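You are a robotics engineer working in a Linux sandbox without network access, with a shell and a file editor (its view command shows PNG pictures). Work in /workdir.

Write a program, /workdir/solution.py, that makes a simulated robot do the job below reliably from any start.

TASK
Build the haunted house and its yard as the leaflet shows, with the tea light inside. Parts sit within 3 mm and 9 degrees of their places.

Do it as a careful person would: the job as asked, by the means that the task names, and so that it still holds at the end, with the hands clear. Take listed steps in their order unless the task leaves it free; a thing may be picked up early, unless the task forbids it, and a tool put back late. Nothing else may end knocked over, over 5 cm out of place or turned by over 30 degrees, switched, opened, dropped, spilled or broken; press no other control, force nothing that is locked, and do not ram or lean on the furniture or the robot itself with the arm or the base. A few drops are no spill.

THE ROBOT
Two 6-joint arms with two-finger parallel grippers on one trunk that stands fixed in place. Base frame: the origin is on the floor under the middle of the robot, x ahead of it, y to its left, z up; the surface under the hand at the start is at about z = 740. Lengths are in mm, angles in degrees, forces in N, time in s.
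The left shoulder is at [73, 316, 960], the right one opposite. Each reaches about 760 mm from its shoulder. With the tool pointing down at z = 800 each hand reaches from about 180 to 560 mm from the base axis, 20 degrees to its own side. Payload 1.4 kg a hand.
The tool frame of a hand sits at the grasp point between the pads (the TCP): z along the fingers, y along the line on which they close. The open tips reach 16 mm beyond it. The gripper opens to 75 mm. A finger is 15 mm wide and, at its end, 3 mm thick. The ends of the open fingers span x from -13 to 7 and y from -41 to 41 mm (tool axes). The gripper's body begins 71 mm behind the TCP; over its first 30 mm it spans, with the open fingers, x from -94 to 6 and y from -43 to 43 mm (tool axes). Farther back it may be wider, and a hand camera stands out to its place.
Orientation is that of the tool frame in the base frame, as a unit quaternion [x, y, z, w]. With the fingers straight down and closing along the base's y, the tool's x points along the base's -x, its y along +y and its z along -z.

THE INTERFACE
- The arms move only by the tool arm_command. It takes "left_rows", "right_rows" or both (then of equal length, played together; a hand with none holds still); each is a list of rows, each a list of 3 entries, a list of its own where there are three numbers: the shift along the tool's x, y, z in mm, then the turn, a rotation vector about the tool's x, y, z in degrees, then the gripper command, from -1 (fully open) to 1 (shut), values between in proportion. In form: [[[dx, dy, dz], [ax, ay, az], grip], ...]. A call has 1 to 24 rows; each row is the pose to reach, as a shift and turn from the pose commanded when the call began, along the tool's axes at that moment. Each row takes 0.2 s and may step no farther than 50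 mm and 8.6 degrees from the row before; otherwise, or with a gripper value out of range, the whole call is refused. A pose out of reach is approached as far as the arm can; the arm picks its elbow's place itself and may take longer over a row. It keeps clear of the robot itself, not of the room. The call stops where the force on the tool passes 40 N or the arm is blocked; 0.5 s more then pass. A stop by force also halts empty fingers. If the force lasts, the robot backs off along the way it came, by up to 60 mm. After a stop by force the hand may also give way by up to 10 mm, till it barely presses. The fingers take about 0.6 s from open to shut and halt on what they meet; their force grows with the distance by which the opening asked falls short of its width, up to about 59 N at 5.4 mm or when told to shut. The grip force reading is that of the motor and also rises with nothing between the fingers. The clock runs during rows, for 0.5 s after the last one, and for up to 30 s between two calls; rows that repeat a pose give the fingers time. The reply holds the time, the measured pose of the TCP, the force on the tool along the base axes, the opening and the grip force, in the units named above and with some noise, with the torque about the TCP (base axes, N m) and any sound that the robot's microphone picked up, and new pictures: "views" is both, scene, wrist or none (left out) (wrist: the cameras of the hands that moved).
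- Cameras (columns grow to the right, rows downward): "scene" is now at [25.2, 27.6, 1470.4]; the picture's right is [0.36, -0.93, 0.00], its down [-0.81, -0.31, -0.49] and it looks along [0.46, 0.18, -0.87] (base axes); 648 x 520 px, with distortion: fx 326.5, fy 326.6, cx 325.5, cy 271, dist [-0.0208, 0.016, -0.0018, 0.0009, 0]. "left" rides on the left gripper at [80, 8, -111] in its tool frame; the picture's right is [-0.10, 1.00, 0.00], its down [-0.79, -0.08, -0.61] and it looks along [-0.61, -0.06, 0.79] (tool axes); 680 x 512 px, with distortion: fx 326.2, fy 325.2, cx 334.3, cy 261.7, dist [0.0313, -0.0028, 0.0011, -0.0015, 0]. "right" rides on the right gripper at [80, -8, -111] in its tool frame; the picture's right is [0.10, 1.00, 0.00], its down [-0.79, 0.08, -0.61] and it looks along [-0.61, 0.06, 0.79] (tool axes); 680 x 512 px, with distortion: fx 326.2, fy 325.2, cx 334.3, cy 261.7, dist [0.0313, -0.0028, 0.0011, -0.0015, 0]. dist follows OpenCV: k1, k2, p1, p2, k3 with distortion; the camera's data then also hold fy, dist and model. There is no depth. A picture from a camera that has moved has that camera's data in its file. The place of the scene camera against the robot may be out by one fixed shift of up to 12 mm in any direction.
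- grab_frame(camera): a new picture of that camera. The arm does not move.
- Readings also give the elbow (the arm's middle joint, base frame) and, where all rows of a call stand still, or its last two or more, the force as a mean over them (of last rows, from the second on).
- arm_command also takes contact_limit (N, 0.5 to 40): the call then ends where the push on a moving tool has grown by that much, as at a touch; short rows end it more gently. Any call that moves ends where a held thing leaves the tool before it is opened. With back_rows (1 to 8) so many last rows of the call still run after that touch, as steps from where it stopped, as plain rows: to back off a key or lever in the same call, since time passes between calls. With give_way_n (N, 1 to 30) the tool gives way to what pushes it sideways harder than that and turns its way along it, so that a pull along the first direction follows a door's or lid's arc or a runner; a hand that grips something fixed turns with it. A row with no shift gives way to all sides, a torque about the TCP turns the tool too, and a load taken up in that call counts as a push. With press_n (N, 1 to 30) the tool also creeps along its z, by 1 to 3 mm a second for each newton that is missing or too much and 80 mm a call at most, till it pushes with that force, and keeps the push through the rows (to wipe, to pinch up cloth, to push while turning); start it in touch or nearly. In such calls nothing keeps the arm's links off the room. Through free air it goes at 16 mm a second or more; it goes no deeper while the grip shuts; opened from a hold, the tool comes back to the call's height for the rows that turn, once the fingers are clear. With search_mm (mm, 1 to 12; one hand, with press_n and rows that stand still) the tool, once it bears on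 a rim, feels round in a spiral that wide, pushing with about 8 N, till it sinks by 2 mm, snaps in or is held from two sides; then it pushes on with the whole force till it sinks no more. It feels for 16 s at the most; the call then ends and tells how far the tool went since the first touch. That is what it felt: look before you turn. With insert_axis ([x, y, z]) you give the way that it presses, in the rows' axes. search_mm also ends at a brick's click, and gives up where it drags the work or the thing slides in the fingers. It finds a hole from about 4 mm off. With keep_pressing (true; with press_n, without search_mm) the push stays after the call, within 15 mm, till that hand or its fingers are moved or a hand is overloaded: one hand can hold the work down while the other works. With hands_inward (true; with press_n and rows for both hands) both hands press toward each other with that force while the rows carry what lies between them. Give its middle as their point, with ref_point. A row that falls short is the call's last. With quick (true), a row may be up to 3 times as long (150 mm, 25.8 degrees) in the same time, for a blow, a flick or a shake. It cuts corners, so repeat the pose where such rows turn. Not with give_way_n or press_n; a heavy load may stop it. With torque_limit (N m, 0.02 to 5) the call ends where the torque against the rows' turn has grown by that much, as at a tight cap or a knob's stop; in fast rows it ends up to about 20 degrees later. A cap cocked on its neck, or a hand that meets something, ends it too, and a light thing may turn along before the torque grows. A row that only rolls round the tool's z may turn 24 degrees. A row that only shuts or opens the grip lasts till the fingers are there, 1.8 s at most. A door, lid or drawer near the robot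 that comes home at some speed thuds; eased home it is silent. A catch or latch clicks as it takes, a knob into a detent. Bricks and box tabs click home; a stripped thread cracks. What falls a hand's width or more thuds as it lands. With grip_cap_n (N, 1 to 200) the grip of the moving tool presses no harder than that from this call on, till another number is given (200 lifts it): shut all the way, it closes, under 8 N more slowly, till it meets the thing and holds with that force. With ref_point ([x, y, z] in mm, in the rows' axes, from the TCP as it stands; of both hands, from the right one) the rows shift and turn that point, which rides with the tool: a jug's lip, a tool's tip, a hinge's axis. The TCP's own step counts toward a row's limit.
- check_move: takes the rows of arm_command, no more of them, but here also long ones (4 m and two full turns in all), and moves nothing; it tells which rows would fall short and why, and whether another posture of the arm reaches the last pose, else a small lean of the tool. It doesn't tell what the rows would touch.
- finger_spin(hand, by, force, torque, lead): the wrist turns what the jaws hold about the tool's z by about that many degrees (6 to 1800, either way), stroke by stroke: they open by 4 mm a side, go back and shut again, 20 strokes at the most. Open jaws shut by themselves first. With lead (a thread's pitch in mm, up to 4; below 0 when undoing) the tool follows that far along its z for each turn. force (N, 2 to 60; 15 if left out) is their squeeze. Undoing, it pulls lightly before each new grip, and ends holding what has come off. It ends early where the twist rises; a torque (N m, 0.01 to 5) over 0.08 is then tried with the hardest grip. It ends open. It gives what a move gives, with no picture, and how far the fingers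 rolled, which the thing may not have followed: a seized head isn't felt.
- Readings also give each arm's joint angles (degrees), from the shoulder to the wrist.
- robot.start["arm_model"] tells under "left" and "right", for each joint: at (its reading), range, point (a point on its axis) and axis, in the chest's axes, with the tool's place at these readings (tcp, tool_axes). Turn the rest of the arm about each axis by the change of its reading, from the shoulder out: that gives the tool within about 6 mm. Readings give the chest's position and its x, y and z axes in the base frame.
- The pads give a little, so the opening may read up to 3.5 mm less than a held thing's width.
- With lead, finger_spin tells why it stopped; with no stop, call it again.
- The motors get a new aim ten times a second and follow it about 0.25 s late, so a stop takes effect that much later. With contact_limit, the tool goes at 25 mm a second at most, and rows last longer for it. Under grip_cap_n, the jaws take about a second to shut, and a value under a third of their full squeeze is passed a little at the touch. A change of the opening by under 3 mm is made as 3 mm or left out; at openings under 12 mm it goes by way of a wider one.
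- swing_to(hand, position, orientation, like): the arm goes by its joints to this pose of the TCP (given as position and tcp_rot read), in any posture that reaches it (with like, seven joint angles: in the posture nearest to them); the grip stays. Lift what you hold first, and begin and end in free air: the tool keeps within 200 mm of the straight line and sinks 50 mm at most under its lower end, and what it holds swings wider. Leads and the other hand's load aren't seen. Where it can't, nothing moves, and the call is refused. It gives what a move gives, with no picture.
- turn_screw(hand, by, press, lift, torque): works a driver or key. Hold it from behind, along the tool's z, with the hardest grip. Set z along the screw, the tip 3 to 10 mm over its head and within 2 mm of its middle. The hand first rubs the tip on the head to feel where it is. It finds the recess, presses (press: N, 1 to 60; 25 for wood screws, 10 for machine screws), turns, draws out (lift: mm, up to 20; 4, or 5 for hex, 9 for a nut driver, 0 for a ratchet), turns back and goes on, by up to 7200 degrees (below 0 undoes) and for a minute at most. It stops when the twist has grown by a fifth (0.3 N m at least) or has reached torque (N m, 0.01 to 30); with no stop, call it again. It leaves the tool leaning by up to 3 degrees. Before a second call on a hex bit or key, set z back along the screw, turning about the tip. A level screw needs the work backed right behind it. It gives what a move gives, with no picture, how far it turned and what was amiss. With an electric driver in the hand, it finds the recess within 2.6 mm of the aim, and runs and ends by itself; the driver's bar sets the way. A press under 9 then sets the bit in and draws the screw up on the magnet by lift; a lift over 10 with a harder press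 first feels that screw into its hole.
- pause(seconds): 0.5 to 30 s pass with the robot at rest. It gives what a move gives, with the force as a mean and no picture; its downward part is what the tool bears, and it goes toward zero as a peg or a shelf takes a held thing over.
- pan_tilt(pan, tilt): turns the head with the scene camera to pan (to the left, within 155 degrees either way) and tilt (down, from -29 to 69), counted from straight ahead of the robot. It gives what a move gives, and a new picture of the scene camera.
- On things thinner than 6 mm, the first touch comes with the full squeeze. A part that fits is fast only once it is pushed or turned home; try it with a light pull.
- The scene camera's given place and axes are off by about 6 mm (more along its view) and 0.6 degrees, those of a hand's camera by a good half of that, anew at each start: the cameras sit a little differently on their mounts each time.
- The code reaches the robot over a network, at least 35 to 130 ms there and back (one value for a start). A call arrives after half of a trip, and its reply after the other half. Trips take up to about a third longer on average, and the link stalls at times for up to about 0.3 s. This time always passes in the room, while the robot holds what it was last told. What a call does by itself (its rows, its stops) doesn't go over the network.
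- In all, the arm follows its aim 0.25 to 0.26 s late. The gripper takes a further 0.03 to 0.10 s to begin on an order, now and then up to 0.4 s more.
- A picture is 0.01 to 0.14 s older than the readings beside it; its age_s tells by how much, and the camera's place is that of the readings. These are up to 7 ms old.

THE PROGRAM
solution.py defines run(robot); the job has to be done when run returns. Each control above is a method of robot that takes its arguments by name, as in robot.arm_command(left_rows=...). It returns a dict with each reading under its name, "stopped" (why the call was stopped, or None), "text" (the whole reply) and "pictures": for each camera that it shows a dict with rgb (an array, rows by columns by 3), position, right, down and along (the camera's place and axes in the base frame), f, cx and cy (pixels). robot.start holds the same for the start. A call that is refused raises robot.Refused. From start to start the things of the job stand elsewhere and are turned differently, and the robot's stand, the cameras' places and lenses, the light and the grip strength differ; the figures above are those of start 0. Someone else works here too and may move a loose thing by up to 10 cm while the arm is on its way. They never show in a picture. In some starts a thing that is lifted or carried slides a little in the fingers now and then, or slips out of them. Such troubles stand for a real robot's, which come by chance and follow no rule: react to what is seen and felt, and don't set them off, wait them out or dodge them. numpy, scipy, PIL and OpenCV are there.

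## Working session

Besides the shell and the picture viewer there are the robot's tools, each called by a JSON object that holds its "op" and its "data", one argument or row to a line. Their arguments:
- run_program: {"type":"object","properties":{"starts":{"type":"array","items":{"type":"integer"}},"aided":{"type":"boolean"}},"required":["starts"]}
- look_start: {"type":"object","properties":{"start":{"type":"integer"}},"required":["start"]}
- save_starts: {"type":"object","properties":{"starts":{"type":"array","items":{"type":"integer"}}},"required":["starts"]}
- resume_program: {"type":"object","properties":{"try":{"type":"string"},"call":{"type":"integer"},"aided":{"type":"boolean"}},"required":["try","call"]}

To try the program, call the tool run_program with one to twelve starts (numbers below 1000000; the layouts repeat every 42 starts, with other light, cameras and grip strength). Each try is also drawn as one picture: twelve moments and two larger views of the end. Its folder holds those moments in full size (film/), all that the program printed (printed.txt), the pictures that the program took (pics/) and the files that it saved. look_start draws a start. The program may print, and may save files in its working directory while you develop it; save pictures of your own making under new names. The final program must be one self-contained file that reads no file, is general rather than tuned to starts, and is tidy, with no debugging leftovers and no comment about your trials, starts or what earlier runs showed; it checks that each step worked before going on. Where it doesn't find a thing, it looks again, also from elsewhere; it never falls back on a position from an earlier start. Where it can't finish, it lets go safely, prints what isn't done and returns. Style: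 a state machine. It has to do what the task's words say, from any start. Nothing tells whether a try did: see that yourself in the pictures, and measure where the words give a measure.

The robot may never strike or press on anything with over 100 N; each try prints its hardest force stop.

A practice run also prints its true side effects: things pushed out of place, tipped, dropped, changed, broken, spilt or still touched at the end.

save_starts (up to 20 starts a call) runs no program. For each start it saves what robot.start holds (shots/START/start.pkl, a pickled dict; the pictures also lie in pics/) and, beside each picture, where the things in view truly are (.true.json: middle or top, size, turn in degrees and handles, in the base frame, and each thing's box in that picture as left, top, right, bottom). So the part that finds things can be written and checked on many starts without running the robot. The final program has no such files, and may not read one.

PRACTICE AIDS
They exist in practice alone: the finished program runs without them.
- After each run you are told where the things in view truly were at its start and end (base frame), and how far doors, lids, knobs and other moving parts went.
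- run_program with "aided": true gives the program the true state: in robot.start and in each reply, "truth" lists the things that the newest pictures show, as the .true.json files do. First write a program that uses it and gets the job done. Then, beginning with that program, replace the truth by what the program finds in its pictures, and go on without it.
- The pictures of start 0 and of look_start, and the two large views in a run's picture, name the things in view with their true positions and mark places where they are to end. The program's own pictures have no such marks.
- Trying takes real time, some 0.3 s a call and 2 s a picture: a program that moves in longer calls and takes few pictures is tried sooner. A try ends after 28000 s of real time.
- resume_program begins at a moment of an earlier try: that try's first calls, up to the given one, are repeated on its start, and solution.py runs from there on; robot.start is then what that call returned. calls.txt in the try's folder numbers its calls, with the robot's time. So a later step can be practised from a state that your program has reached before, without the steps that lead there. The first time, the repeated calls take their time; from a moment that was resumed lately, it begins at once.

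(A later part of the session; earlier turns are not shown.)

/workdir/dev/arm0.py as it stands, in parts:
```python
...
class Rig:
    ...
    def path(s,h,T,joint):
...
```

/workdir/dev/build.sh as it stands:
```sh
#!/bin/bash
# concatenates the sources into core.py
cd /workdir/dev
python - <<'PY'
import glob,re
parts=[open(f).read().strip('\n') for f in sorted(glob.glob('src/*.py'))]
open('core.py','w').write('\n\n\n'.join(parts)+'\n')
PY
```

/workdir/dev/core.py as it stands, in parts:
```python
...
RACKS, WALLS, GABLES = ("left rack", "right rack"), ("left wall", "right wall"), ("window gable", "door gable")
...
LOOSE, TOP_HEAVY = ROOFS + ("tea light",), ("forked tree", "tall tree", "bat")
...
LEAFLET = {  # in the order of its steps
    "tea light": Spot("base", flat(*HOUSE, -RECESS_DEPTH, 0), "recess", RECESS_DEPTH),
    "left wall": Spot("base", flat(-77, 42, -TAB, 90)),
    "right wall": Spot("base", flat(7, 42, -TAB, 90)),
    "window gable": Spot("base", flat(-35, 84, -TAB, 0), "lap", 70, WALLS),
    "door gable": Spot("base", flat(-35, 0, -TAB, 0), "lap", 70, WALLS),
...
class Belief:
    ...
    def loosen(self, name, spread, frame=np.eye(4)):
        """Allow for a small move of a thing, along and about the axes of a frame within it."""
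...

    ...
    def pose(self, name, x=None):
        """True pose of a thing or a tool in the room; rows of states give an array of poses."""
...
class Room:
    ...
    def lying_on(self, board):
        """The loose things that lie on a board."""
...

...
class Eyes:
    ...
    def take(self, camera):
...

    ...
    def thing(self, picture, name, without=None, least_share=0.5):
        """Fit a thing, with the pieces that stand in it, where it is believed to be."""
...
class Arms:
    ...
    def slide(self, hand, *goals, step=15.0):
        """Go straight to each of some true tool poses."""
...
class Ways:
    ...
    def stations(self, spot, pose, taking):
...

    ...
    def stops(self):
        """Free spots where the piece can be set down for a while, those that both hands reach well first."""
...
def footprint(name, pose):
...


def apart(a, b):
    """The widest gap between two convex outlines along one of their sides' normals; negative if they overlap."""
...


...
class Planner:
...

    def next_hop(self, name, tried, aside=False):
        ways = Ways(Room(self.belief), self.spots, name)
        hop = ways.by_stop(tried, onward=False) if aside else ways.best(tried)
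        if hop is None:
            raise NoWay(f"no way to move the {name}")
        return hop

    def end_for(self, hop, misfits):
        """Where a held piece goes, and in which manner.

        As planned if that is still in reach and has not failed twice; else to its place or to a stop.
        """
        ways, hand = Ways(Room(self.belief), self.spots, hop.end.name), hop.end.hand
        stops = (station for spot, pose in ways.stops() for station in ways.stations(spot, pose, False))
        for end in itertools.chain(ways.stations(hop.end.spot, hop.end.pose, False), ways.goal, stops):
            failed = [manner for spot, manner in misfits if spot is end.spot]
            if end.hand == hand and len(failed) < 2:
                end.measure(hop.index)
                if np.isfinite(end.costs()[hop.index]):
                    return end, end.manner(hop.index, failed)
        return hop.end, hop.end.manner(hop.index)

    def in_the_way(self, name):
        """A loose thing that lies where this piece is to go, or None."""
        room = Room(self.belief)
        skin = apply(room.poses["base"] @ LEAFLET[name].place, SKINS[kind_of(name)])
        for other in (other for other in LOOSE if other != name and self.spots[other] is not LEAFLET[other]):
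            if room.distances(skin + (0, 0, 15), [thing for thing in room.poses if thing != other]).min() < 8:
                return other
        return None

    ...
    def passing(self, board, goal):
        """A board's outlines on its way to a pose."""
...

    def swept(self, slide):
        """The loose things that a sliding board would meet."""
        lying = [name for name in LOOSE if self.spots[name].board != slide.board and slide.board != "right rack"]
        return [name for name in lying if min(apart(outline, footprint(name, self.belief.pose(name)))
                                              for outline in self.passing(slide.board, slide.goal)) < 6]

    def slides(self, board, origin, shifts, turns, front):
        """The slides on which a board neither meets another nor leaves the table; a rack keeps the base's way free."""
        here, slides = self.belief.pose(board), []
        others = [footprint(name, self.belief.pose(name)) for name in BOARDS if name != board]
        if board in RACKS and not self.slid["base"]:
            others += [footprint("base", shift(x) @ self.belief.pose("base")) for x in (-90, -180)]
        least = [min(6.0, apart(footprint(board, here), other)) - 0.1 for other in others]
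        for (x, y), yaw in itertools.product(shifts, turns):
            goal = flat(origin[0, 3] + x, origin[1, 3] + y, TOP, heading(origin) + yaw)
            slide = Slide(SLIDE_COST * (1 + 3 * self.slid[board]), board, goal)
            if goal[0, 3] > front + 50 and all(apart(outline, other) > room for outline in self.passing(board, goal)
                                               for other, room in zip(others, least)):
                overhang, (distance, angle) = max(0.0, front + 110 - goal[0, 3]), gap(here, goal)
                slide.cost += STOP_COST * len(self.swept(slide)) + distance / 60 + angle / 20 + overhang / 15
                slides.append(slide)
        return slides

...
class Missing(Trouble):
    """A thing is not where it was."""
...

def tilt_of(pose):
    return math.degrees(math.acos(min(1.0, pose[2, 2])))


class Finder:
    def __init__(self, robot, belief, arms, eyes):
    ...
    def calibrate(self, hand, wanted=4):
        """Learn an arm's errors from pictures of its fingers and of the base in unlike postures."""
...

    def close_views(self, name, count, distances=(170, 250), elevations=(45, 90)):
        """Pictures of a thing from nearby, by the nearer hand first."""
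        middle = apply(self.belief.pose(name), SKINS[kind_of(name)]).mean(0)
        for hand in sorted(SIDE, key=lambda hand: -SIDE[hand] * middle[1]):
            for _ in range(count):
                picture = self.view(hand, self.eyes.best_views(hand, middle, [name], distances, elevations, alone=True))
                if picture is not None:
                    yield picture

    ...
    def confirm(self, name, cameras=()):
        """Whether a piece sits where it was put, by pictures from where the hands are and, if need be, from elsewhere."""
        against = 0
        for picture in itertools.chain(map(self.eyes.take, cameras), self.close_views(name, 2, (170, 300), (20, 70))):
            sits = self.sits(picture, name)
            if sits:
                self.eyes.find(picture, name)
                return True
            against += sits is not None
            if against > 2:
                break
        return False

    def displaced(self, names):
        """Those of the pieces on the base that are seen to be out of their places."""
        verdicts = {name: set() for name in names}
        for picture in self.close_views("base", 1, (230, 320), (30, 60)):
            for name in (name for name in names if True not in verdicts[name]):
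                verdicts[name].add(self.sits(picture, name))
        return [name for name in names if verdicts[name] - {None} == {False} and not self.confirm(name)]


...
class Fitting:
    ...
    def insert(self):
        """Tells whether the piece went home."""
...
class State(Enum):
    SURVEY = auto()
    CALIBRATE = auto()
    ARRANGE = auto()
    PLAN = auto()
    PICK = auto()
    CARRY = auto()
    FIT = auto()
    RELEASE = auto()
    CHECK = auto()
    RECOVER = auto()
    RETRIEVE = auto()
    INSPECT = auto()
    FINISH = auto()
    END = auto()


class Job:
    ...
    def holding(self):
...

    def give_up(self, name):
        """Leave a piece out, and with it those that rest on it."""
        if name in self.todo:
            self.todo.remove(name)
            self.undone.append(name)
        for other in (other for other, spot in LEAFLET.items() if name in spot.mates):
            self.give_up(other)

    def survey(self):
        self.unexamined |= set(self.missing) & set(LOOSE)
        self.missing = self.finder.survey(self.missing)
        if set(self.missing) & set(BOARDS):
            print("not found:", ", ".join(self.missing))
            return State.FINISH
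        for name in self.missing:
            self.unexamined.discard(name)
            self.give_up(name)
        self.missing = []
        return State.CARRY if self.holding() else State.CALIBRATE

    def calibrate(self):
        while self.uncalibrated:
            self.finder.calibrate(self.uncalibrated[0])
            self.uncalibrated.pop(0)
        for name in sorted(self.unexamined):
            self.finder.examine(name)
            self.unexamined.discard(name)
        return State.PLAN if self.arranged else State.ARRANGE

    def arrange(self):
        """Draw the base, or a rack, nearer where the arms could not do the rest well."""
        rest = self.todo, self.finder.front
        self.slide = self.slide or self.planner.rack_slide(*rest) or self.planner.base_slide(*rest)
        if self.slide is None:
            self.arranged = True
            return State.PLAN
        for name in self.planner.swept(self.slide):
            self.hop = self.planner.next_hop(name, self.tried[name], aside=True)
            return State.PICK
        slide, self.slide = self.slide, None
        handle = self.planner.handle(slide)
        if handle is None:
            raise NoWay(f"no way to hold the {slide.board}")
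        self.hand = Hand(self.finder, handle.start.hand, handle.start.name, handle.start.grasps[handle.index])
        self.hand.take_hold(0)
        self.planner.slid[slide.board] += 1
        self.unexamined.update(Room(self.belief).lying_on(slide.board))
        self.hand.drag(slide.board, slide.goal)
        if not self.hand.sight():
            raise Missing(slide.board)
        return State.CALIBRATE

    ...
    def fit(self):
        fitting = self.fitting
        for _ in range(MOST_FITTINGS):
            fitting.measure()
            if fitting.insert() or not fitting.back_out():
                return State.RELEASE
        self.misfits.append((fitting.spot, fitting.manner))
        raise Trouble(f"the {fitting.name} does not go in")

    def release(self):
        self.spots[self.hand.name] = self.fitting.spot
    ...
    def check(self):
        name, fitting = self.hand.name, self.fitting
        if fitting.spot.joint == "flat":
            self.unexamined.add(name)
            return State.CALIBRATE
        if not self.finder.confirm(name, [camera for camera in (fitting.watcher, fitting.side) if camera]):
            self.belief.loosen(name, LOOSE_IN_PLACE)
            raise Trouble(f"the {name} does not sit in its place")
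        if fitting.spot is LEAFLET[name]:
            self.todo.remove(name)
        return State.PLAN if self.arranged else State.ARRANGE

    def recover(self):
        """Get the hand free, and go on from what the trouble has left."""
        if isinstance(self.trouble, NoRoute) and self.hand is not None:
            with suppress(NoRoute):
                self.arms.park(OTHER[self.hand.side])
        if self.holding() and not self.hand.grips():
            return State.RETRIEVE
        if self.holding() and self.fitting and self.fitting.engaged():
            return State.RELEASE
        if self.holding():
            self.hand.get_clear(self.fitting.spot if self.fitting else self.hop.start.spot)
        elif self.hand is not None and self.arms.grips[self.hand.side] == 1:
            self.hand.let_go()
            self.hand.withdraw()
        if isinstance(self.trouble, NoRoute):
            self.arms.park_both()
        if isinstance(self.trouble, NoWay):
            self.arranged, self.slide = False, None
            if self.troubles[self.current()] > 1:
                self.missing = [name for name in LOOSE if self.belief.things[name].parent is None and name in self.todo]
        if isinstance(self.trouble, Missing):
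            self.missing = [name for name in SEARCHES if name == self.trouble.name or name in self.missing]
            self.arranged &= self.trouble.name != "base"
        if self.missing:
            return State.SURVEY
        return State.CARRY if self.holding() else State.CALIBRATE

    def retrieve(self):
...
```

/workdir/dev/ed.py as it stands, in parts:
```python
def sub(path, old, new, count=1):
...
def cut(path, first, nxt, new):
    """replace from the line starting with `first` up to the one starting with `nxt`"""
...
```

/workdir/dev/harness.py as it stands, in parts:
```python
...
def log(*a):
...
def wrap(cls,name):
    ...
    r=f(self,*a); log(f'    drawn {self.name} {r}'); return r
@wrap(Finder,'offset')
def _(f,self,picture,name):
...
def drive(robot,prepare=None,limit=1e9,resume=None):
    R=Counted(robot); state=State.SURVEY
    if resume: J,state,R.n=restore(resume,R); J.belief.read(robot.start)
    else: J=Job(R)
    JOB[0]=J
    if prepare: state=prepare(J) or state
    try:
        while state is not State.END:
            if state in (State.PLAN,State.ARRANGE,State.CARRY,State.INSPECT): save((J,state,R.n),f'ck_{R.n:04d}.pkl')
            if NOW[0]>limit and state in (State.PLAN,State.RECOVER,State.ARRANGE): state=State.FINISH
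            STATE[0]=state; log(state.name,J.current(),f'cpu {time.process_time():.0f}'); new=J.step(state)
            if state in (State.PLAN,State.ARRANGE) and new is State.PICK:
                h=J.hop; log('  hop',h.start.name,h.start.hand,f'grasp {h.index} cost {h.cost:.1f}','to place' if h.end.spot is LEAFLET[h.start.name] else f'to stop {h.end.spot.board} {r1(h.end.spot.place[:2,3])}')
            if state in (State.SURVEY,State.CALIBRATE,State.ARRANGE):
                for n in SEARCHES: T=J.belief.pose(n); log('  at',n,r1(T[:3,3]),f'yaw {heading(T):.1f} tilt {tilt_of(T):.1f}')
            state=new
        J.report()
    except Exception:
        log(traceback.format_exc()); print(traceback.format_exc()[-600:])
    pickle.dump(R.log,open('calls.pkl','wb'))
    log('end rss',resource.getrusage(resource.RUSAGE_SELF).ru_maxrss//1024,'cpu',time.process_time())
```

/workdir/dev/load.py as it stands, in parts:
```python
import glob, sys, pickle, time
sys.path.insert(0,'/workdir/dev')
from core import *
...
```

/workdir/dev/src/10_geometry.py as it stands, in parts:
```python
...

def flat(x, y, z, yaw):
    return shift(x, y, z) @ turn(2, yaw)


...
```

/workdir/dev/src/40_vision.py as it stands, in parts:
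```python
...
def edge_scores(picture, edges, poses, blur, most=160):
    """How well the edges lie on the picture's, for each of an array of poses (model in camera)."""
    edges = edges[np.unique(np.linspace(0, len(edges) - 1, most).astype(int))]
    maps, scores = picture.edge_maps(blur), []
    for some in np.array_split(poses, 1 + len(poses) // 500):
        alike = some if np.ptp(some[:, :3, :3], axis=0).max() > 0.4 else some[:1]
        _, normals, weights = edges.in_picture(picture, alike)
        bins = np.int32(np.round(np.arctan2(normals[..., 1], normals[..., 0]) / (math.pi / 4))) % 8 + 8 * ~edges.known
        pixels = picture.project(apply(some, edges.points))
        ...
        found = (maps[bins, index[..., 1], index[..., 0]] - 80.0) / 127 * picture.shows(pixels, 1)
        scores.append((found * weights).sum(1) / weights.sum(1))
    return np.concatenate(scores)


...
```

View /workdir/runs/026_start308/film.png

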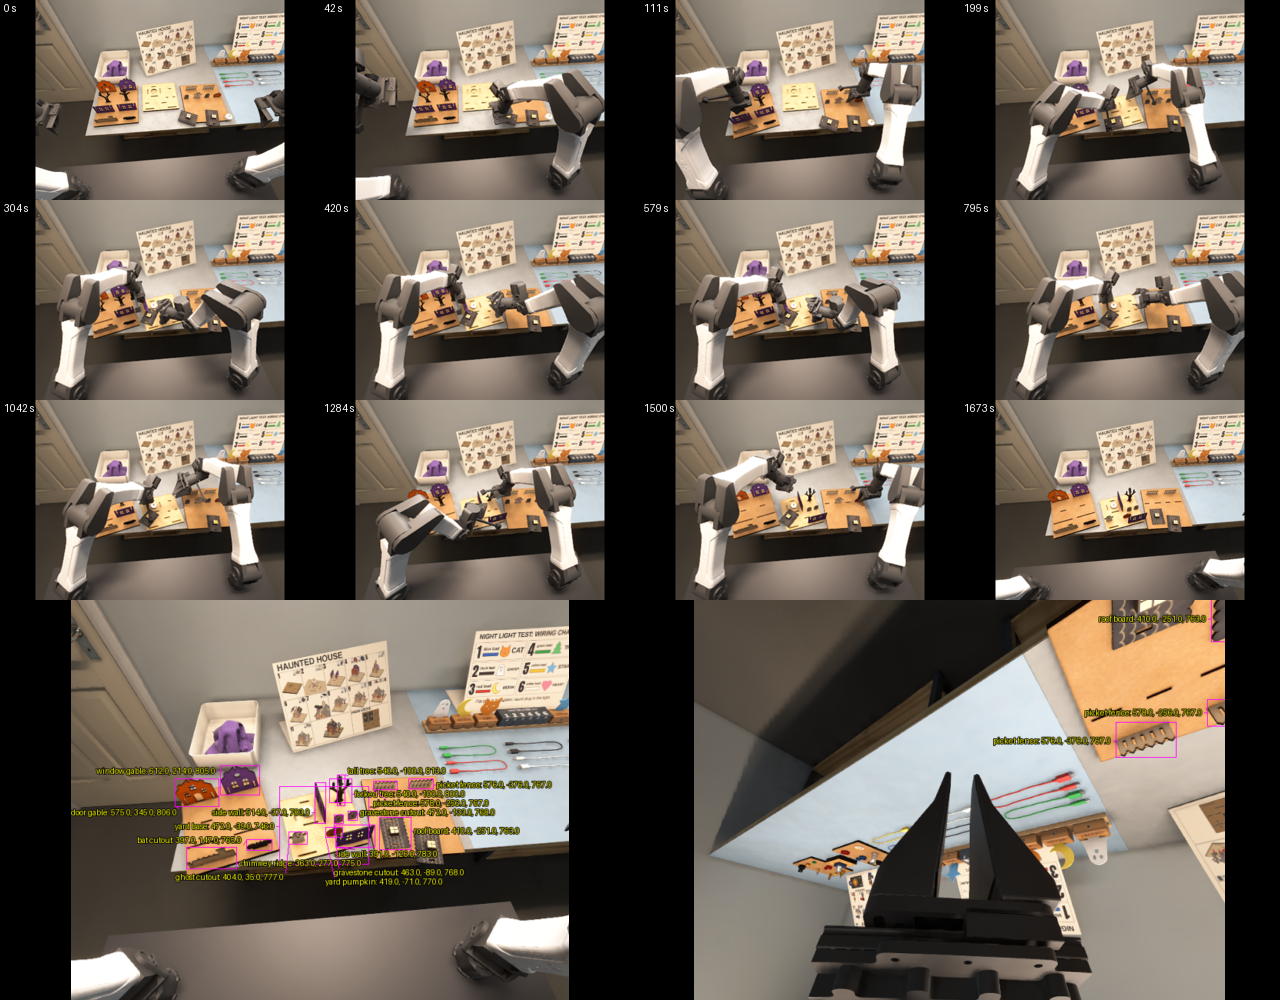

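```bash
cd /workdir/dev; cp -r src src_bak_026; cat > /tmp/e4.py <<'EOF'
import sys; sys.path.insert(0,'/workdir/dev')
from ed import *
P,F,J='src/60_planning.py','src/65_finding.py','src/80_job.py'
cut(P,'    def swept(self, slide):','    def slides(self, board','''    def swept(self, slide):
        """The loose things that a sliding board would meet. Those laid on it, or level on a rack, ride along."""
        riders = [name for name in Room(self.belief).lying_on(slide.board) if self.spots[name].board == slide.board
                  or slide.board in RACKS and tilt_of(self.belief.pose(name)) < 6]
        return [name for name in self.lying() if name not in riders and min(
            apart(outline, footprint(name, self.belief.pose(name))) for outline in self.passing(slide.board, slide.goal)) < 6]

''')
sub(P,'''    def next_hop(self, name, tried, aside=False):
''','''    def lying(self):
        """The loose things that are neither built in nor in a hand."""
        return [name for name in LOOSE if self.belief.things[name].parent is None and self.belief.pose(name)[2, 3] > 0]

    def next_hop(self, name, tried, aside=False):
''')
sub(P,"""        As planned if that is still in reach and has not failed twice; else to its place or to a stop.
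""","""        As planned if that is still free, in reach and has not failed twice; else to its place or to a stop.
""")
sub(P,"""        stops = (station for spot, pose in ways.stops() for station in ways.stations(spot, pose, False))
""","""        stops = (station for spot, pose in ways.stops() for station in ways.stations(spot, pose, False))
        blocked = self.in_the_way(ways.name) and LEAFLET[ways.name]
""")
sub(P,"if end.hand == hand and len(failed) < 2:","if end.hand == hand and len(failed) < 2 and end.spot is not blocked:")
sub(P,"for other in (other for other in LOOSE if other != name and self.spots[other] is not LEAFLET[other]):","for other in (other for other in self.lying() if other != name):")
sub('src/40_vision.py',"(found * weights).sum(1) / weights.sum(1))","(found * weights).sum(1) / (weights.sum(1) + 1e-9))")
sub(F,'''def tilt_of(pose):
    return math.degrees(math.acos(min(1.0, pose[2, 2])))


''','')
sub('src/10_geometry.py','''def flat(x, y, z, yaw):''','''def tilt_of(T):
    return math.degrees(math.acos(min(1.0, T[2, 2])))


def flat(x, y, z, yaw):''')
sub(F,'''    def close_views(self, name, count''','''    def strayed(self, names):
        """Those of some loose things that the head's camera should see where they were, and does not."""
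        picture, before = self.eyes.take("scene"), self.belief.P.copy()
        for name in names:
            self.belief.loosen(name, [2, 2, 1, 0, 0, 2])
        fits = {name: self.eyes.thing(picture, name) for name in names}
        self.belief.P = before
        return {name for name, fit in fits.items() if fit is not None and fit.share < 0.45}

    def close_views(self, name, count''')
sub(F,'''        """Whether a piece sits where it was put, by pictures from where the hands are and, if need be, from elsewhere."""
''','''        """Whether a piece sits where it was put; None if no picture can tell.

        It is looked at from where the hands are and, if need be, from elsewhere.
        """
''')
sub(F,"""            if against > 2:
                break
        return False
""","""            if against > 2:
                break
        return False if against else None
""")
sub(F,"== {False} and not self.confirm(name)]","== {False} and self.confirm(name) is False]")
sub(J,"""        self.missing = []
        return State.CARRY if self.holding() else State.CALIBRATE
""","""        self.missing = []
        return State.CALIBRATE
""")
cut(J,"    def calibrate(self):","    def arrange(self):",'''    def calibrate(self):
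        while self.uncalibrated:
            self.finder.calibrate(self.uncalibrated[0])
            self.uncalibrated.pop(0)
        return State.EXAMINE

    def examine(self):
        """Look closely at the loose things that have been moved, or may have been."""
        lying = set(self.planner.lying())
        if lying - self.unexamined:
            self.unexamined |= self.finder.strayed(lying - self.unexamined)
        for name in sorted(self.unexamined & lying):
            self.finder.examine(name)
            self.unexamined.discard(name)
        if self.holding():
            return State.CARRY
        return State.PLAN if self.arranged else State.ARRANGE

''')
sub(J,"    CALIBRATE = auto()\n","    CALIBRATE = auto()\n    EXAMINE = auto()\n")
sub(J,"""            raise Missing(slide.board)
        return State.CALIBRATE""","""            raise Missing(slide.board)
        return State.EXAMINE""")
sub(J,"""        self.misfits.append((fitting.spot, fitting.manner))
""","""        self.misfits.append((fitting.spot, fitting.manner))
        if fitting.spot.joint != "pegs":
            self.unexamined.update(self.planner.lying())
""")
sub(J,"""            self.unexamined.add(name)
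            return State.CALIBRATE""","""            self.unexamined.add(name)
            return State.EXAMINE""")
sub(J,"""            self.todo.remove(name)
        return State.PLAN if self.arranged else State.ARRANGE
""","""            self.todo.remove(name)
        return State.EXAMINE
""")
sub(J,"""        if self.missing:
            return State.SURVEY
        return State.CARRY if self.holding() else State.CALIBRATE
""","""        return State.SURVEY if self.missing else State.CALIBRATE
""")
sub(J,"self.missing = [name for name in LOOSE if self.belief.things[name].parent is None and name in self.todo]","self.missing = self.planner.lying()")
sub('harness.py',"if state in (State.SURVEY,State.CALIBRATE,State.ARRANGE):","if state in (State.SURVEY,State.EXAMINE,State.ARRANGE) and J.planner.lying():")
sub('harness.py',"@wrap(Finder,'offset')","""@wrap(Finder,'strayed')
def _(f,self,names):
    o=f(self,names); log('    strayed',sorted(o),'of',sorted(names)); return o
@wrap(Finder,'offset')""")
EOF
python3 /tmp/e4.py; ./build.sh; sed -n '/^class Job/,/def pick/p' core.py; cat load.py; grep -n "state\|State" fake.py | head -20
```

```text
class Job:
    def __init__(self, robot):
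        rng = np.random.default_rng(1)
        self.robot, self.belief = robot, Belief()
        self.arms, self.eyes = Arms(robot, self.belief, rng), Eyes(robot, self.belief, rng)
        self.finder = Finder(robot, self.belief, self.arms, self.eyes)
        self.spots = STOCK | {name: LYING for name in LOOSE}
        self.planner = Planner(self.belief, self.spots)
        self.todo, self.undone = list(LEAFLET), []
        self.missing, self.unexamined, self.uncalibrated = list(SEARCHES), set(LOOSE), list(SIDE)
        self.arranged, self.inspections = False, 0
        self.troubles, self.tried = Counter(), {name: [] for name in LEAFLET}
        self.slide = self.hop = self.hand = self.fitting = self.trouble = None
        self.misfits = []  # the spots and manners in which the held piece has not gone in

    def run(self):
        state = State.SURVEY
        while state is not State.END:
            state = self.step(state)
        self.report()

    def report(self):
        if self.undone + self.todo:
            print("Not done:", ", ".join(self.undone + self.todo))
        else:
            print("The haunted house and its yard are built.")

    def step(self, state):
        try:
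            return getattr(self, state.name.lower())()
        except (Trouble, self.robot.Refused, np.linalg.LinAlgError) as trouble:
            print(f"{state.name.lower()}: {trouble}")
            self.trouble = trouble
            self.troubles[self.current()] += 1
            if self.troubles[self.current()] > MOST_TROUBLES + 4:
                return State.END if state is State.FINISH else State.FINISH
            return State.RECOVER

    def current(self):
        return self.todo[0] if self.todo else None

    def holding(self):
        return self.hand is not None and self.hand.holds()

    def give_up(self, name):
        """Leave a piece out, and with it those that rest on it."""
        if name in self.todo:
            self.todo.remove(name)
            self.undone.append(name)
        for other in (other for other, spot in LEAFLET.items() if name in spot.mates):
            self.give_up(other)

    def survey(self):
        self.unexamined |= set(self.missing) & set(LOOSE)
        self.missing = self.finder.survey(self.missing)
        if set(self.missing) & set(BOARDS):
            print("not found:", ", ".join(self.missing))
            return State.FINISH
        for name in self.missing:
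            self.unexamined.discard(name)
            self.give_up(name)
        self.missing = []
        return State.CALIBRATE

    def calibrate(self):
        while self.uncalibrated:
            self.finder.calibrate(self.uncalibrated[0])
            self.uncalibrated.pop(0)
        return State.EXAMINE

    def examine(self):
        """Look closely at the loose things that have been moved, or may have been."""
        lying = set(self.planner.lying())
        if lying - self.unexamined:
            self.unexamined |= self.finder.strayed(lying - self.unexamined)
        for name in sorted(self.unexamined & lying):
            self.finder.examine(name)
            self.unexamined.discard(name)
        if self.holding():
            return State.CARRY
        return State.PLAN if self.arranged else State.ARRANGE

    def arrange(self):
        """Draw the base, or a rack, nearer where the arms could not do the rest well."""
        rest = self.todo, self.finder.front
        self.slide = self.slide or self.planner.rack_slide(*rest) or self.planner.base_slide(*rest)
        if self.slide is None:
            self.arranged = True
            return State.PLAN
        for name in self.planner.swept(self.slide):
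            self.hop = self.planner.next_hop(name, self.tried[name], aside=True)
            return State.PICK
        slide, self.slide = self.slide, None
        handle = self.planner.handle(slide)
        if handle is None:
            raise NoWay(f"no way to hold the {slide.board}")
        self.hand = Hand(self.finder, handle.start.hand, handle.start.name, handle.start.grasps[handle.index])
        self.hand.take_hold(0)
        self.planner.slid[slide.board] += 1
        self.unexamined.update(Room(self.belief).lying_on(slide.board))
        self.hand.drag(slide.board, slide.goal)
        if not self.hand.sight():
            raise Missing(slide.board)
        return State.EXAMINE

    def plan(self):
        if self.troubles[self.current()] >= MOST_TROUBLES:
            self.give_up(self.current())
        if not self.todo:
            return State.INSPECT
        if self.spots[self.current()] is LEAFLET[self.current()] and self.finder.confirm(self.current()):
            self.todo.remove(self.current())
            return State.PLAN
        self.slide = self.planner.rack_slide(self.todo, self.finder.front)
        if self.slide:
            return State.ARRANGE
        name = self.planner.in_the_way(self.current())
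        self.hop = self.planner.next_hop(name or self.current(), self.tried[name or self.current()], aside=bool(name))
        return State.PICK

    def pick(self):
import glob, sys, pickle, time
sys.path.insert(0,'/workdir/dev')
from core import *
import core
np.set_printoptions(precision=2,suppress=True,linewidth=170)
from mont import *
def draw(pic,T,edges,im=None,k=2,col=(0,255,0)):
    if im is None: im=cv2.resize(np.uint8(np.clip(pic.rgb,0,255)),None,fx=k,fy=k,interpolation=cv2.INTER_CUBIC)
    px=pic.project(apply(T,edges.points))
    for (u,v),kn in zip(px,edges.known):
        u,v=int(round((u+.5)*k-.5)),int(round((v+.5)*k-.5))
        if 0<=u<im.shape[1]-1 and 0<=v<im.shape[0]-1: im[v:v+k,u:u+k]=col if kn else (0,200,255)
    return im
def orth(pic,T,x0,x1,y0,y1,res,z=0,tick=10):
    X,Y=np.meshgrid(np.arange(x0,x1+1e-6,res),np.arange(y1,y0-1e-6,-res))
    uv=pic.project(apply(T,np.c_[X.ravel(),Y.ravel(),np.full(X.size,z)])).reshape(X.shape+(2,)).astype(np.float32)
    im=np.uint8(np.clip(cv2.remap(pic.rgb,uv[...,0],uv[...,1],cv2.INTER_CUBIC),0,255))
    if tick:
        for x in range(int(np.ceil(x0/tick))*tick,int(x1)+1,tick): im[::5,min(int(round((x-x0)/res)),im.shape[1]-1)]=(255,0,0) if x==0 else (0,160,255)
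        for y in range(int(np.ceil(y0/tick))*tick,int(y1)+1,tick): im[min(int(round((y1-y)/res)),im.shape[0]-1),::5]=(255,0,0) if y==0 else (0,160,255)
    return im
def true_frames(t):
    """rack and base poses from a truth list"""
    by=lambda n:[np.array(x['centre'][:2]) for x in t if x['name']==n]
    out={'base':flat(*t[0]['centre'][:2],752,t[0]['yaw'])}
    names={'left rack':[('left wall',1),('right wall',2),('window gable',3),('door gable',4),('ridge',5),('bat',6),('forked tree',7),('tall tree',8)],
           'right rack':[('left gravestone',9),('right gravestone',10),('ghost',11),('pumpkin',12),('left fence',13),('right fence',14)]}
    for r,l in names.items():
        a=np.array([complex(*STOCK[n].place[:2,3]) for n,i in l]); b=np.array([complex(*t[i]['centre'][:2]) for n,i in l])
        w=((a-a.mean()).conj()*(b-b.mean())).sum(); w/=abs(w); o=b.mean()-w*a.mean()
        out[r]=flat(o.real,o.imag,752,math.degrees(np.angle(w)))
    x=t[15]; out['roof']=flat(*x['centre'][:2],753,x['yaw'])@shift(-4.9)
    return out
def true_start(k):
    import json
    return json.load(open(f'/workdir/shots/{k}/pics/000_scene.true.json'))['things']
def load_pic(path):
    import json
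    from PIL import Image
    d={k:np.array(v) if isinstance(v,list) else v for k,v in json.load(open(path[:-4]+'.json')).items()}
    d['rgb']=np.array(Image.open(path)); return Picture(path[:-4].split('_')[-1],d)
31:        state=s.job.state.name; tools=[]
37:            if n and state=='FIT':
48:                    if state=='ARRANGE' and n!='base': n=s.held[h]=W.things[n].parent
54:                elif f is not None and state in('FIT','RELEASE'):
66:            if s.held[h] and state=='ARRANGE': R.loads[h]=[]
72:                k=f'{state} {s.job.current()} {h[0]} {"fine" if fine else "travel"} {who if d[who]<c+1 else "?"}'; s.hits[k]=round(min(float(c),s.hits.get(k,9)),1)
109:    R=Fake(k,seed); J=R.job=Job(R); state=State.SURVEY; t0=time.process_time(); notes=[]; cpu=Counter()
110:    while state is not State.END:
111:        J.state=state; t=time.process_time(); new=J.step(state); cpu[state.name]+=time.process_time()-t
112:        if state is State.PICK and new is State.CARRY and J.hop.end.spot is not LEAFLET[J.hop.end.name]: notes.append('stop:'+J.hop.end.name)
113:        if state is State.PICK and new is State.CARRY and J.hop.cost>9: notes.append(f'{J.hop.end.name}:{J.hop.cost:.0f}')
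114:        if verbose and state.name in ('PLAN','ARRANGE','SURVEY','FINISH'): print(f'{R.t:6.0f} {time.process_time()-t0:5.0f} {state.name} {J.current()}',(J.hop.start.hand,round(float(J.hop.cost),1),int(J.hop.index)) if state is State.PLAN and J.hop else '',flush=True)
115:        state=new
```

```bash
cd /workdir; ls; ls dev dev/src; wc -l dev/src/*.py dev/core.py; cat solution.py; cat dev/build.sh; nproc
```

```text
dev
pics
runs
shots
solution.py
start0
tmp
dev:
__pycache__
arm0.py
basefit.py
basegeo.npy
build.sh
calfit.py
core.py
dr.py
ed.py
exp.py
exp_hook.py
exp_roof.py
exptab.py
f1.py
f2.py
fake.py
fence.py
fing.py
fing2.py
fing3.py
flat.py
flat2.py
flat3.py
flat4.py
fric.py
fric2.py
fric3.py
gl.py
h_doubt.py
harness.py
hk.py
hk2.py
hooks.py
hov.py
ia.py
ins.py
kin.py
kinfit.py
laps.py
lay
lay.py
lg
load.py
m1.py
m10.py
m11.py
m12.py
m13.py
m14.py
m2.py
m20.py
m21.py
m22.py
m3.py
m4.py
m5.py
m6.py
m7.py
m8.py
m9.py
mont.py
mount_left.npy
mount_right.npy
o1.py
plan.py
pre.pkl
reach.py
reach2.py
reach3.py
replay.py
runs.py
sec.py
shapes.py
show.py
smoke.py
src
src_bak_020
src_bak_021
src_bak_022
src_bak_024
src_bak_025
src_bak_026
steps.py
t_cal.py
t_scene.py
vis0.py
why.py

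dev/src:
10_geometry.py
20_models.py
25_bodies.py
28_kit.py
30_belief.py
35_room.py
40_vision.py
45_eyes.py
50_moving.py
60_planning.py
65_finding.py
70_skills.py
80_job.py
   178 dev/src/10_geometry.py
   175 dev/src/20_models.py
    96 dev/src/25_bodies.py
   134 dev/src/28_kit.py
   157 dev/src/30_belief.py
   193 dev/src/35_room.py
   202 dev/src/40_vision.py
   137 dev/src/45_eyes.py
   141 dev/src/50_moving.py
   339 dev/src/60_planning.py
   214 dev/src/65_finding.py
   423 dev/src/70_skills.py
   262 dev/src/80_job.py
  2672 dev/core.py
  5323 total
import sys; sys.path.insert(0,'/workdir/dev')
from harness import *
def run(robot):
    drive(robot, None, 1650)
#!/bin/bash
# concatenates the sources into core.py
cd /workdir/dev
python - <<'PY'
import glob,re
parts=[open(f).read().strip('\n') for f in sorted(glob.glob('src/*.py'))]
open('core.py','w').write('\n\n\n'.join(parts)+'\n')
PY
2
```

```bash
cd /workdir/dev; cat src/80_job.py
```

```text
# --------------------------------------------------------------------------
# The job, as a state machine
# --------------------------------------------------------------------------

MOST_TROUBLES, MOST_FITTINGS, MOST_INSPECTIONS = 8, 3, 3


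class State(Enum):
    SURVEY = auto()
    CALIBRATE = auto()
    EXAMINE = auto()
    ARRANGE = auto()
    PLAN = auto()
    PICK = auto()
    CARRY = auto()
    FIT = auto()
    RELEASE = auto()
    CHECK = auto()
    RECOVER = auto()
    RETRIEVE = auto()
    INSPECT = auto()
    FINISH = auto()
    END = auto()


class Job:
    def __init__(self, robot):
        rng = np.random.default_rng(1)
        self.robot, self.belief = robot, Belief()
        self.arms, self.eyes = Arms(robot, self.belief, rng), Eyes(robot, self.belief, rng)
        self.finder = Finder(robot, self.belief, self.arms, self.eyes)
        self.spots = STOCK | {name: LYING for name in LOOSE}
        self.planner = Planner(self.belief, self.spots)
        self.todo, self.undone = list(LEAFLET), []
        self.missing, self.unexamined, self.uncalibrated = list(SEARCHES), set(LOOSE), list(SIDE)
        self.arranged, self.inspections = False, 0
        self.troubles, self.tried = Counter(), {name: [] for name in LEAFLET}
        self.slide = self.hop = self.hand = self.fitting = self.trouble = None
        self.misfits = []  # the spots and manners in which the held piece has not gone in

    def run(self):
        state = State.SURVEY
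        while state is not State.END:
            state = self.step(state)
        self.report()

    def report(self):
        if self.undone + self.todo:
            print("Not done:", ", ".join(self.undone + self.todo))
        else:
            print("The haunted house and its yard are built.")

    def step(self, state):
        try:
            return getattr(self, state.name.lower())()
        except (Trouble, self.robot.Refused, np.linalg.LinAlgError) as trouble:
            print(f"{state.name.lower()}: {trouble}")
            self.trouble = trouble
            self.troubles[self.current()] += 1
            if self.troubles[self.current()] > MOST_TROUBLES + 4:
                return State.END if state is State.FINISH else State.FINISH
            return State.RECOVER

    def current(self):
        return self.todo[0] if self.todo else None

    def holding(self):
        return self.hand is not None and self.hand.holds()

    def give_up(self, name):
        """Leave a piece out, and with it those that rest on it."""
        if name in self.todo:
            self.todo.remove(name)
            self.undone.append(name)
        for other in (other for other, spot in LEAFLET.items() if name in spot.mates):
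            self.give_up(other)

    def survey(self):
        self.unexamined |= set(self.missing) & set(LOOSE)
        self.missing = self.finder.survey(self.missing)
        if set(self.missing) & set(BOARDS):
            print("not found:", ", ".join(self.missing))
            return State.FINISH
        for name in self.missing:
            self.unexamined.discard(name)
            self.give_up(name)
        self.missing = []
        return State.CALIBRATE

    def calibrate(self):
        while self.uncalibrated:
            self.finder.calibrate(self.uncalibrated[0])
            self.uncalibrated.pop(0)
        return State.EXAMINE

    def examine(self):
        """Look closely at the loose things that have been moved, or may have been."""
        lying = set(self.planner.lying())
        if lying - self.unexamined:
            self.unexamined |= self.finder.strayed(lying - self.unexamined)
        for name in sorted(self.unexamined & lying):
            self.finder.examine(name)
            self.unexamined.discard(name)
        if self.holding():
            return State.CARRY
        return State.PLAN if self.arranged else State.ARRANGE

    def arrange(self):
        """Draw the base, or a rack, nearer where the arms could not do the rest well."""
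        rest = self.todo, self.finder.front
        self.slide = self.slide or self.planner.rack_slide(*rest) or self.planner.base_slide(*rest)
        if self.slide is None:
            self.arranged = True
            return State.PLAN
        for name in self.planner.swept(self.slide):
            self.hop = self.planner.next_hop(name, self.tried[name], aside=True)
            return State.PICK
        slide, self.slide = self.slide, None
        handle = self.planner.handle(slide)
        if handle is None:
            raise NoWay(f"no way to hold the {slide.board}")
        self.hand = Hand(self.finder, handle.start.hand, handle.start.name, handle.start.grasps[handle.index])
        self.hand.take_hold(0)
        self.planner.slid[slide.board] += 1
        self.unexamined.update(Room(self.belief).lying_on(slide.board))
        self.hand.drag(slide.board, slide.goal)
        if not self.hand.sight():
            raise Missing(slide.board)
        return State.EXAMINE

    def plan(self):
        if self.troubles[self.current()] >= MOST_TROUBLES:
            self.give_up(self.current())
        if not self.todo:
            return State.INSPECT
        if self.spots[self.current()] is LEAFLET[self.current()] and self.finder.confirm(self.current()):
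            self.todo.remove(self.current())
            return State.PLAN
        self.slide = self.planner.rack_slide(self.todo, self.finder.front)
        if self.slide:
            return State.ARRANGE
        name = self.planner.in_the_way(self.current())
        self.hop = self.planner.next_hop(name or self.current(), self.tried[name or self.current()], aside=bool(name))
        return State.PICK

    def pick(self):
        start, index = self.hop.start, self.hop.index
        self.hand = Hand(self.finder, start.hand, start.name, start.grasps[index])
        self.fitting, self.misfits = None, []
        self.tried[start.name].append((start.hand, index))
        self.hand.take_hold(start.manner(index))
        place = self.belief.things[start.name].nominal
        self.hand.attach()
        if self.spots[start.name] is LEAFLET[start.name] and start.spot.joint == "lap":
            self.fitting = Fitting(self.hand, LEAFLET[start.name], place, 0)
            if self.fitting.engaged():
                return State.FIT
        if not self.hand.draw_out(start.spot, start.spot.stroke):
            self.hand.leave(start.spot, place)
            raise Trouble(f"the {start.name} binds")
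        return State.CARRY

    def carry(self):
        end, manner = self.planner.end_for(self.hop, self.misfits)
        self.fitting = Fitting(self.hand, end.spot, end.pose, manner)
        self.fitting.arrive()
        return State.FIT

    def fit(self):
        fitting = self.fitting
        for _ in range(MOST_FITTINGS):
            fitting.measure()
            if fitting.insert() or not fitting.back_out():
                return State.RELEASE
        self.misfits.append((fitting.spot, fitting.manner))
        if fitting.spot.joint != "pegs":
            self.unexamined.update(self.planner.lying())
        raise Trouble(f"the {fitting.name} does not go in")

    def release(self):
        self.spots[self.hand.name] = self.fitting.spot
        self.hand.leave(self.fitting.spot, self.fitting.pose)
        return State.CHECK

    def check(self):
        name, fitting = self.hand.name, self.fitting
        if fitting.spot.joint == "flat":
            self.unexamined.add(name)
            return State.EXAMINE
        if not self.finder.confirm(name, [camera for camera in (fitting.watcher, fitting.side) if camera]):
            self.belief.loosen(name, LOOSE_IN_PLACE)
            raise Trouble(f"the {name} does not sit in its place")
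        if fitting.spot is LEAFLET[name]:
            self.todo.remove(name)
        return State.EXAMINE

    def recover(self):
        """Get the hand free, and go on from what the trouble has left."""
        if isinstance(self.trouble, NoRoute) and self.hand is not None:
            with suppress(NoRoute):
                self.arms.park(OTHER[self.hand.side])
        if self.holding() and not self.hand.grips():
            return State.RETRIEVE
        if self.holding() and self.fitting and self.fitting.engaged():
            return State.RELEASE
        if self.holding():
            self.hand.get_clear(self.fitting.spot if self.fitting else self.hop.start.spot)
        elif self.hand is not None and self.arms.grips[self.hand.side] == 1:
            self.hand.let_go()
            self.hand.withdraw()
        if isinstance(self.trouble, NoRoute):
            self.arms.park_both()
        if isinstance(self.trouble, NoWay):
            self.arranged, self.slide = False, None
            if self.troubles[self.current()] > 1:
                self.missing = self.planner.lying()
        if isinstance(self.trouble, Missing):
            self.missing = [name for name in SEARCHES if name == self.trouble.name or name in self.missing]
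            self.arranged &= self.trouble.name != "base"
        return State.SURVEY if self.missing else State.CALIBRATE

    def retrieve(self):
        """Find a piece that has slipped from the fingers: in the joint that it was over, or else on the table."""
        name, last = self.hand.name, self.belief.pose(self.hand.name)
        self.belief.attach(name, None, LOOSE_IN_PLACE)
        self.hand.let_go()
        self.hand.withdraw()
        for station in filter(None, (self.hop.start, self.fitting)):
            spot = station.spot
            if spot.board and gap(self.belief.pose(spot.board) @ station.pose, last)[0] < spot.stroke + 30:
                self.belief.put(name, spot.board, station.pose, SEATED)
                if self.finder.confirm(name):
                    self.spots[name] = self.spots[name] if station is self.hop.start else spot
                    return State.PLAN
        self.spots[name] = LYING
        if name in LOOSE:
            self.belief.put(name, None, flat(*last[:2, 3], TOP, 0), LOOSE_MOVES)
            self.missing.append(name)
            return State.SURVEY
        self.belief.put(name, None, NOWHERE, [0] * 6)
        self.give_up(name)
        return State.PLAN

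    def inspect(self):
        """Look over the whole work; a piece that has come out of its place is fitted anew, unless others rest on it."""
        self.inspections += 1
        built = [name for name in LEAFLET if name not in self.undone]
        for name in self.finder.displaced(built):
            covered = name == "tea light" or any(name in LEAFLET[other].mates for other in built)
            self.belief.loosen(name, LOOSE_IN_PLACE)
            (self.undone if covered or self.inspections >= MOST_INSPECTIONS else self.todo).append(name)
        return State.PLAN if self.todo else State.FINISH

    def finish(self):
        if self.holding():
            self.hand.set_down()
        self.arms.park_both()
        return State.END


def run(robot):
    Job(robot).run()
```

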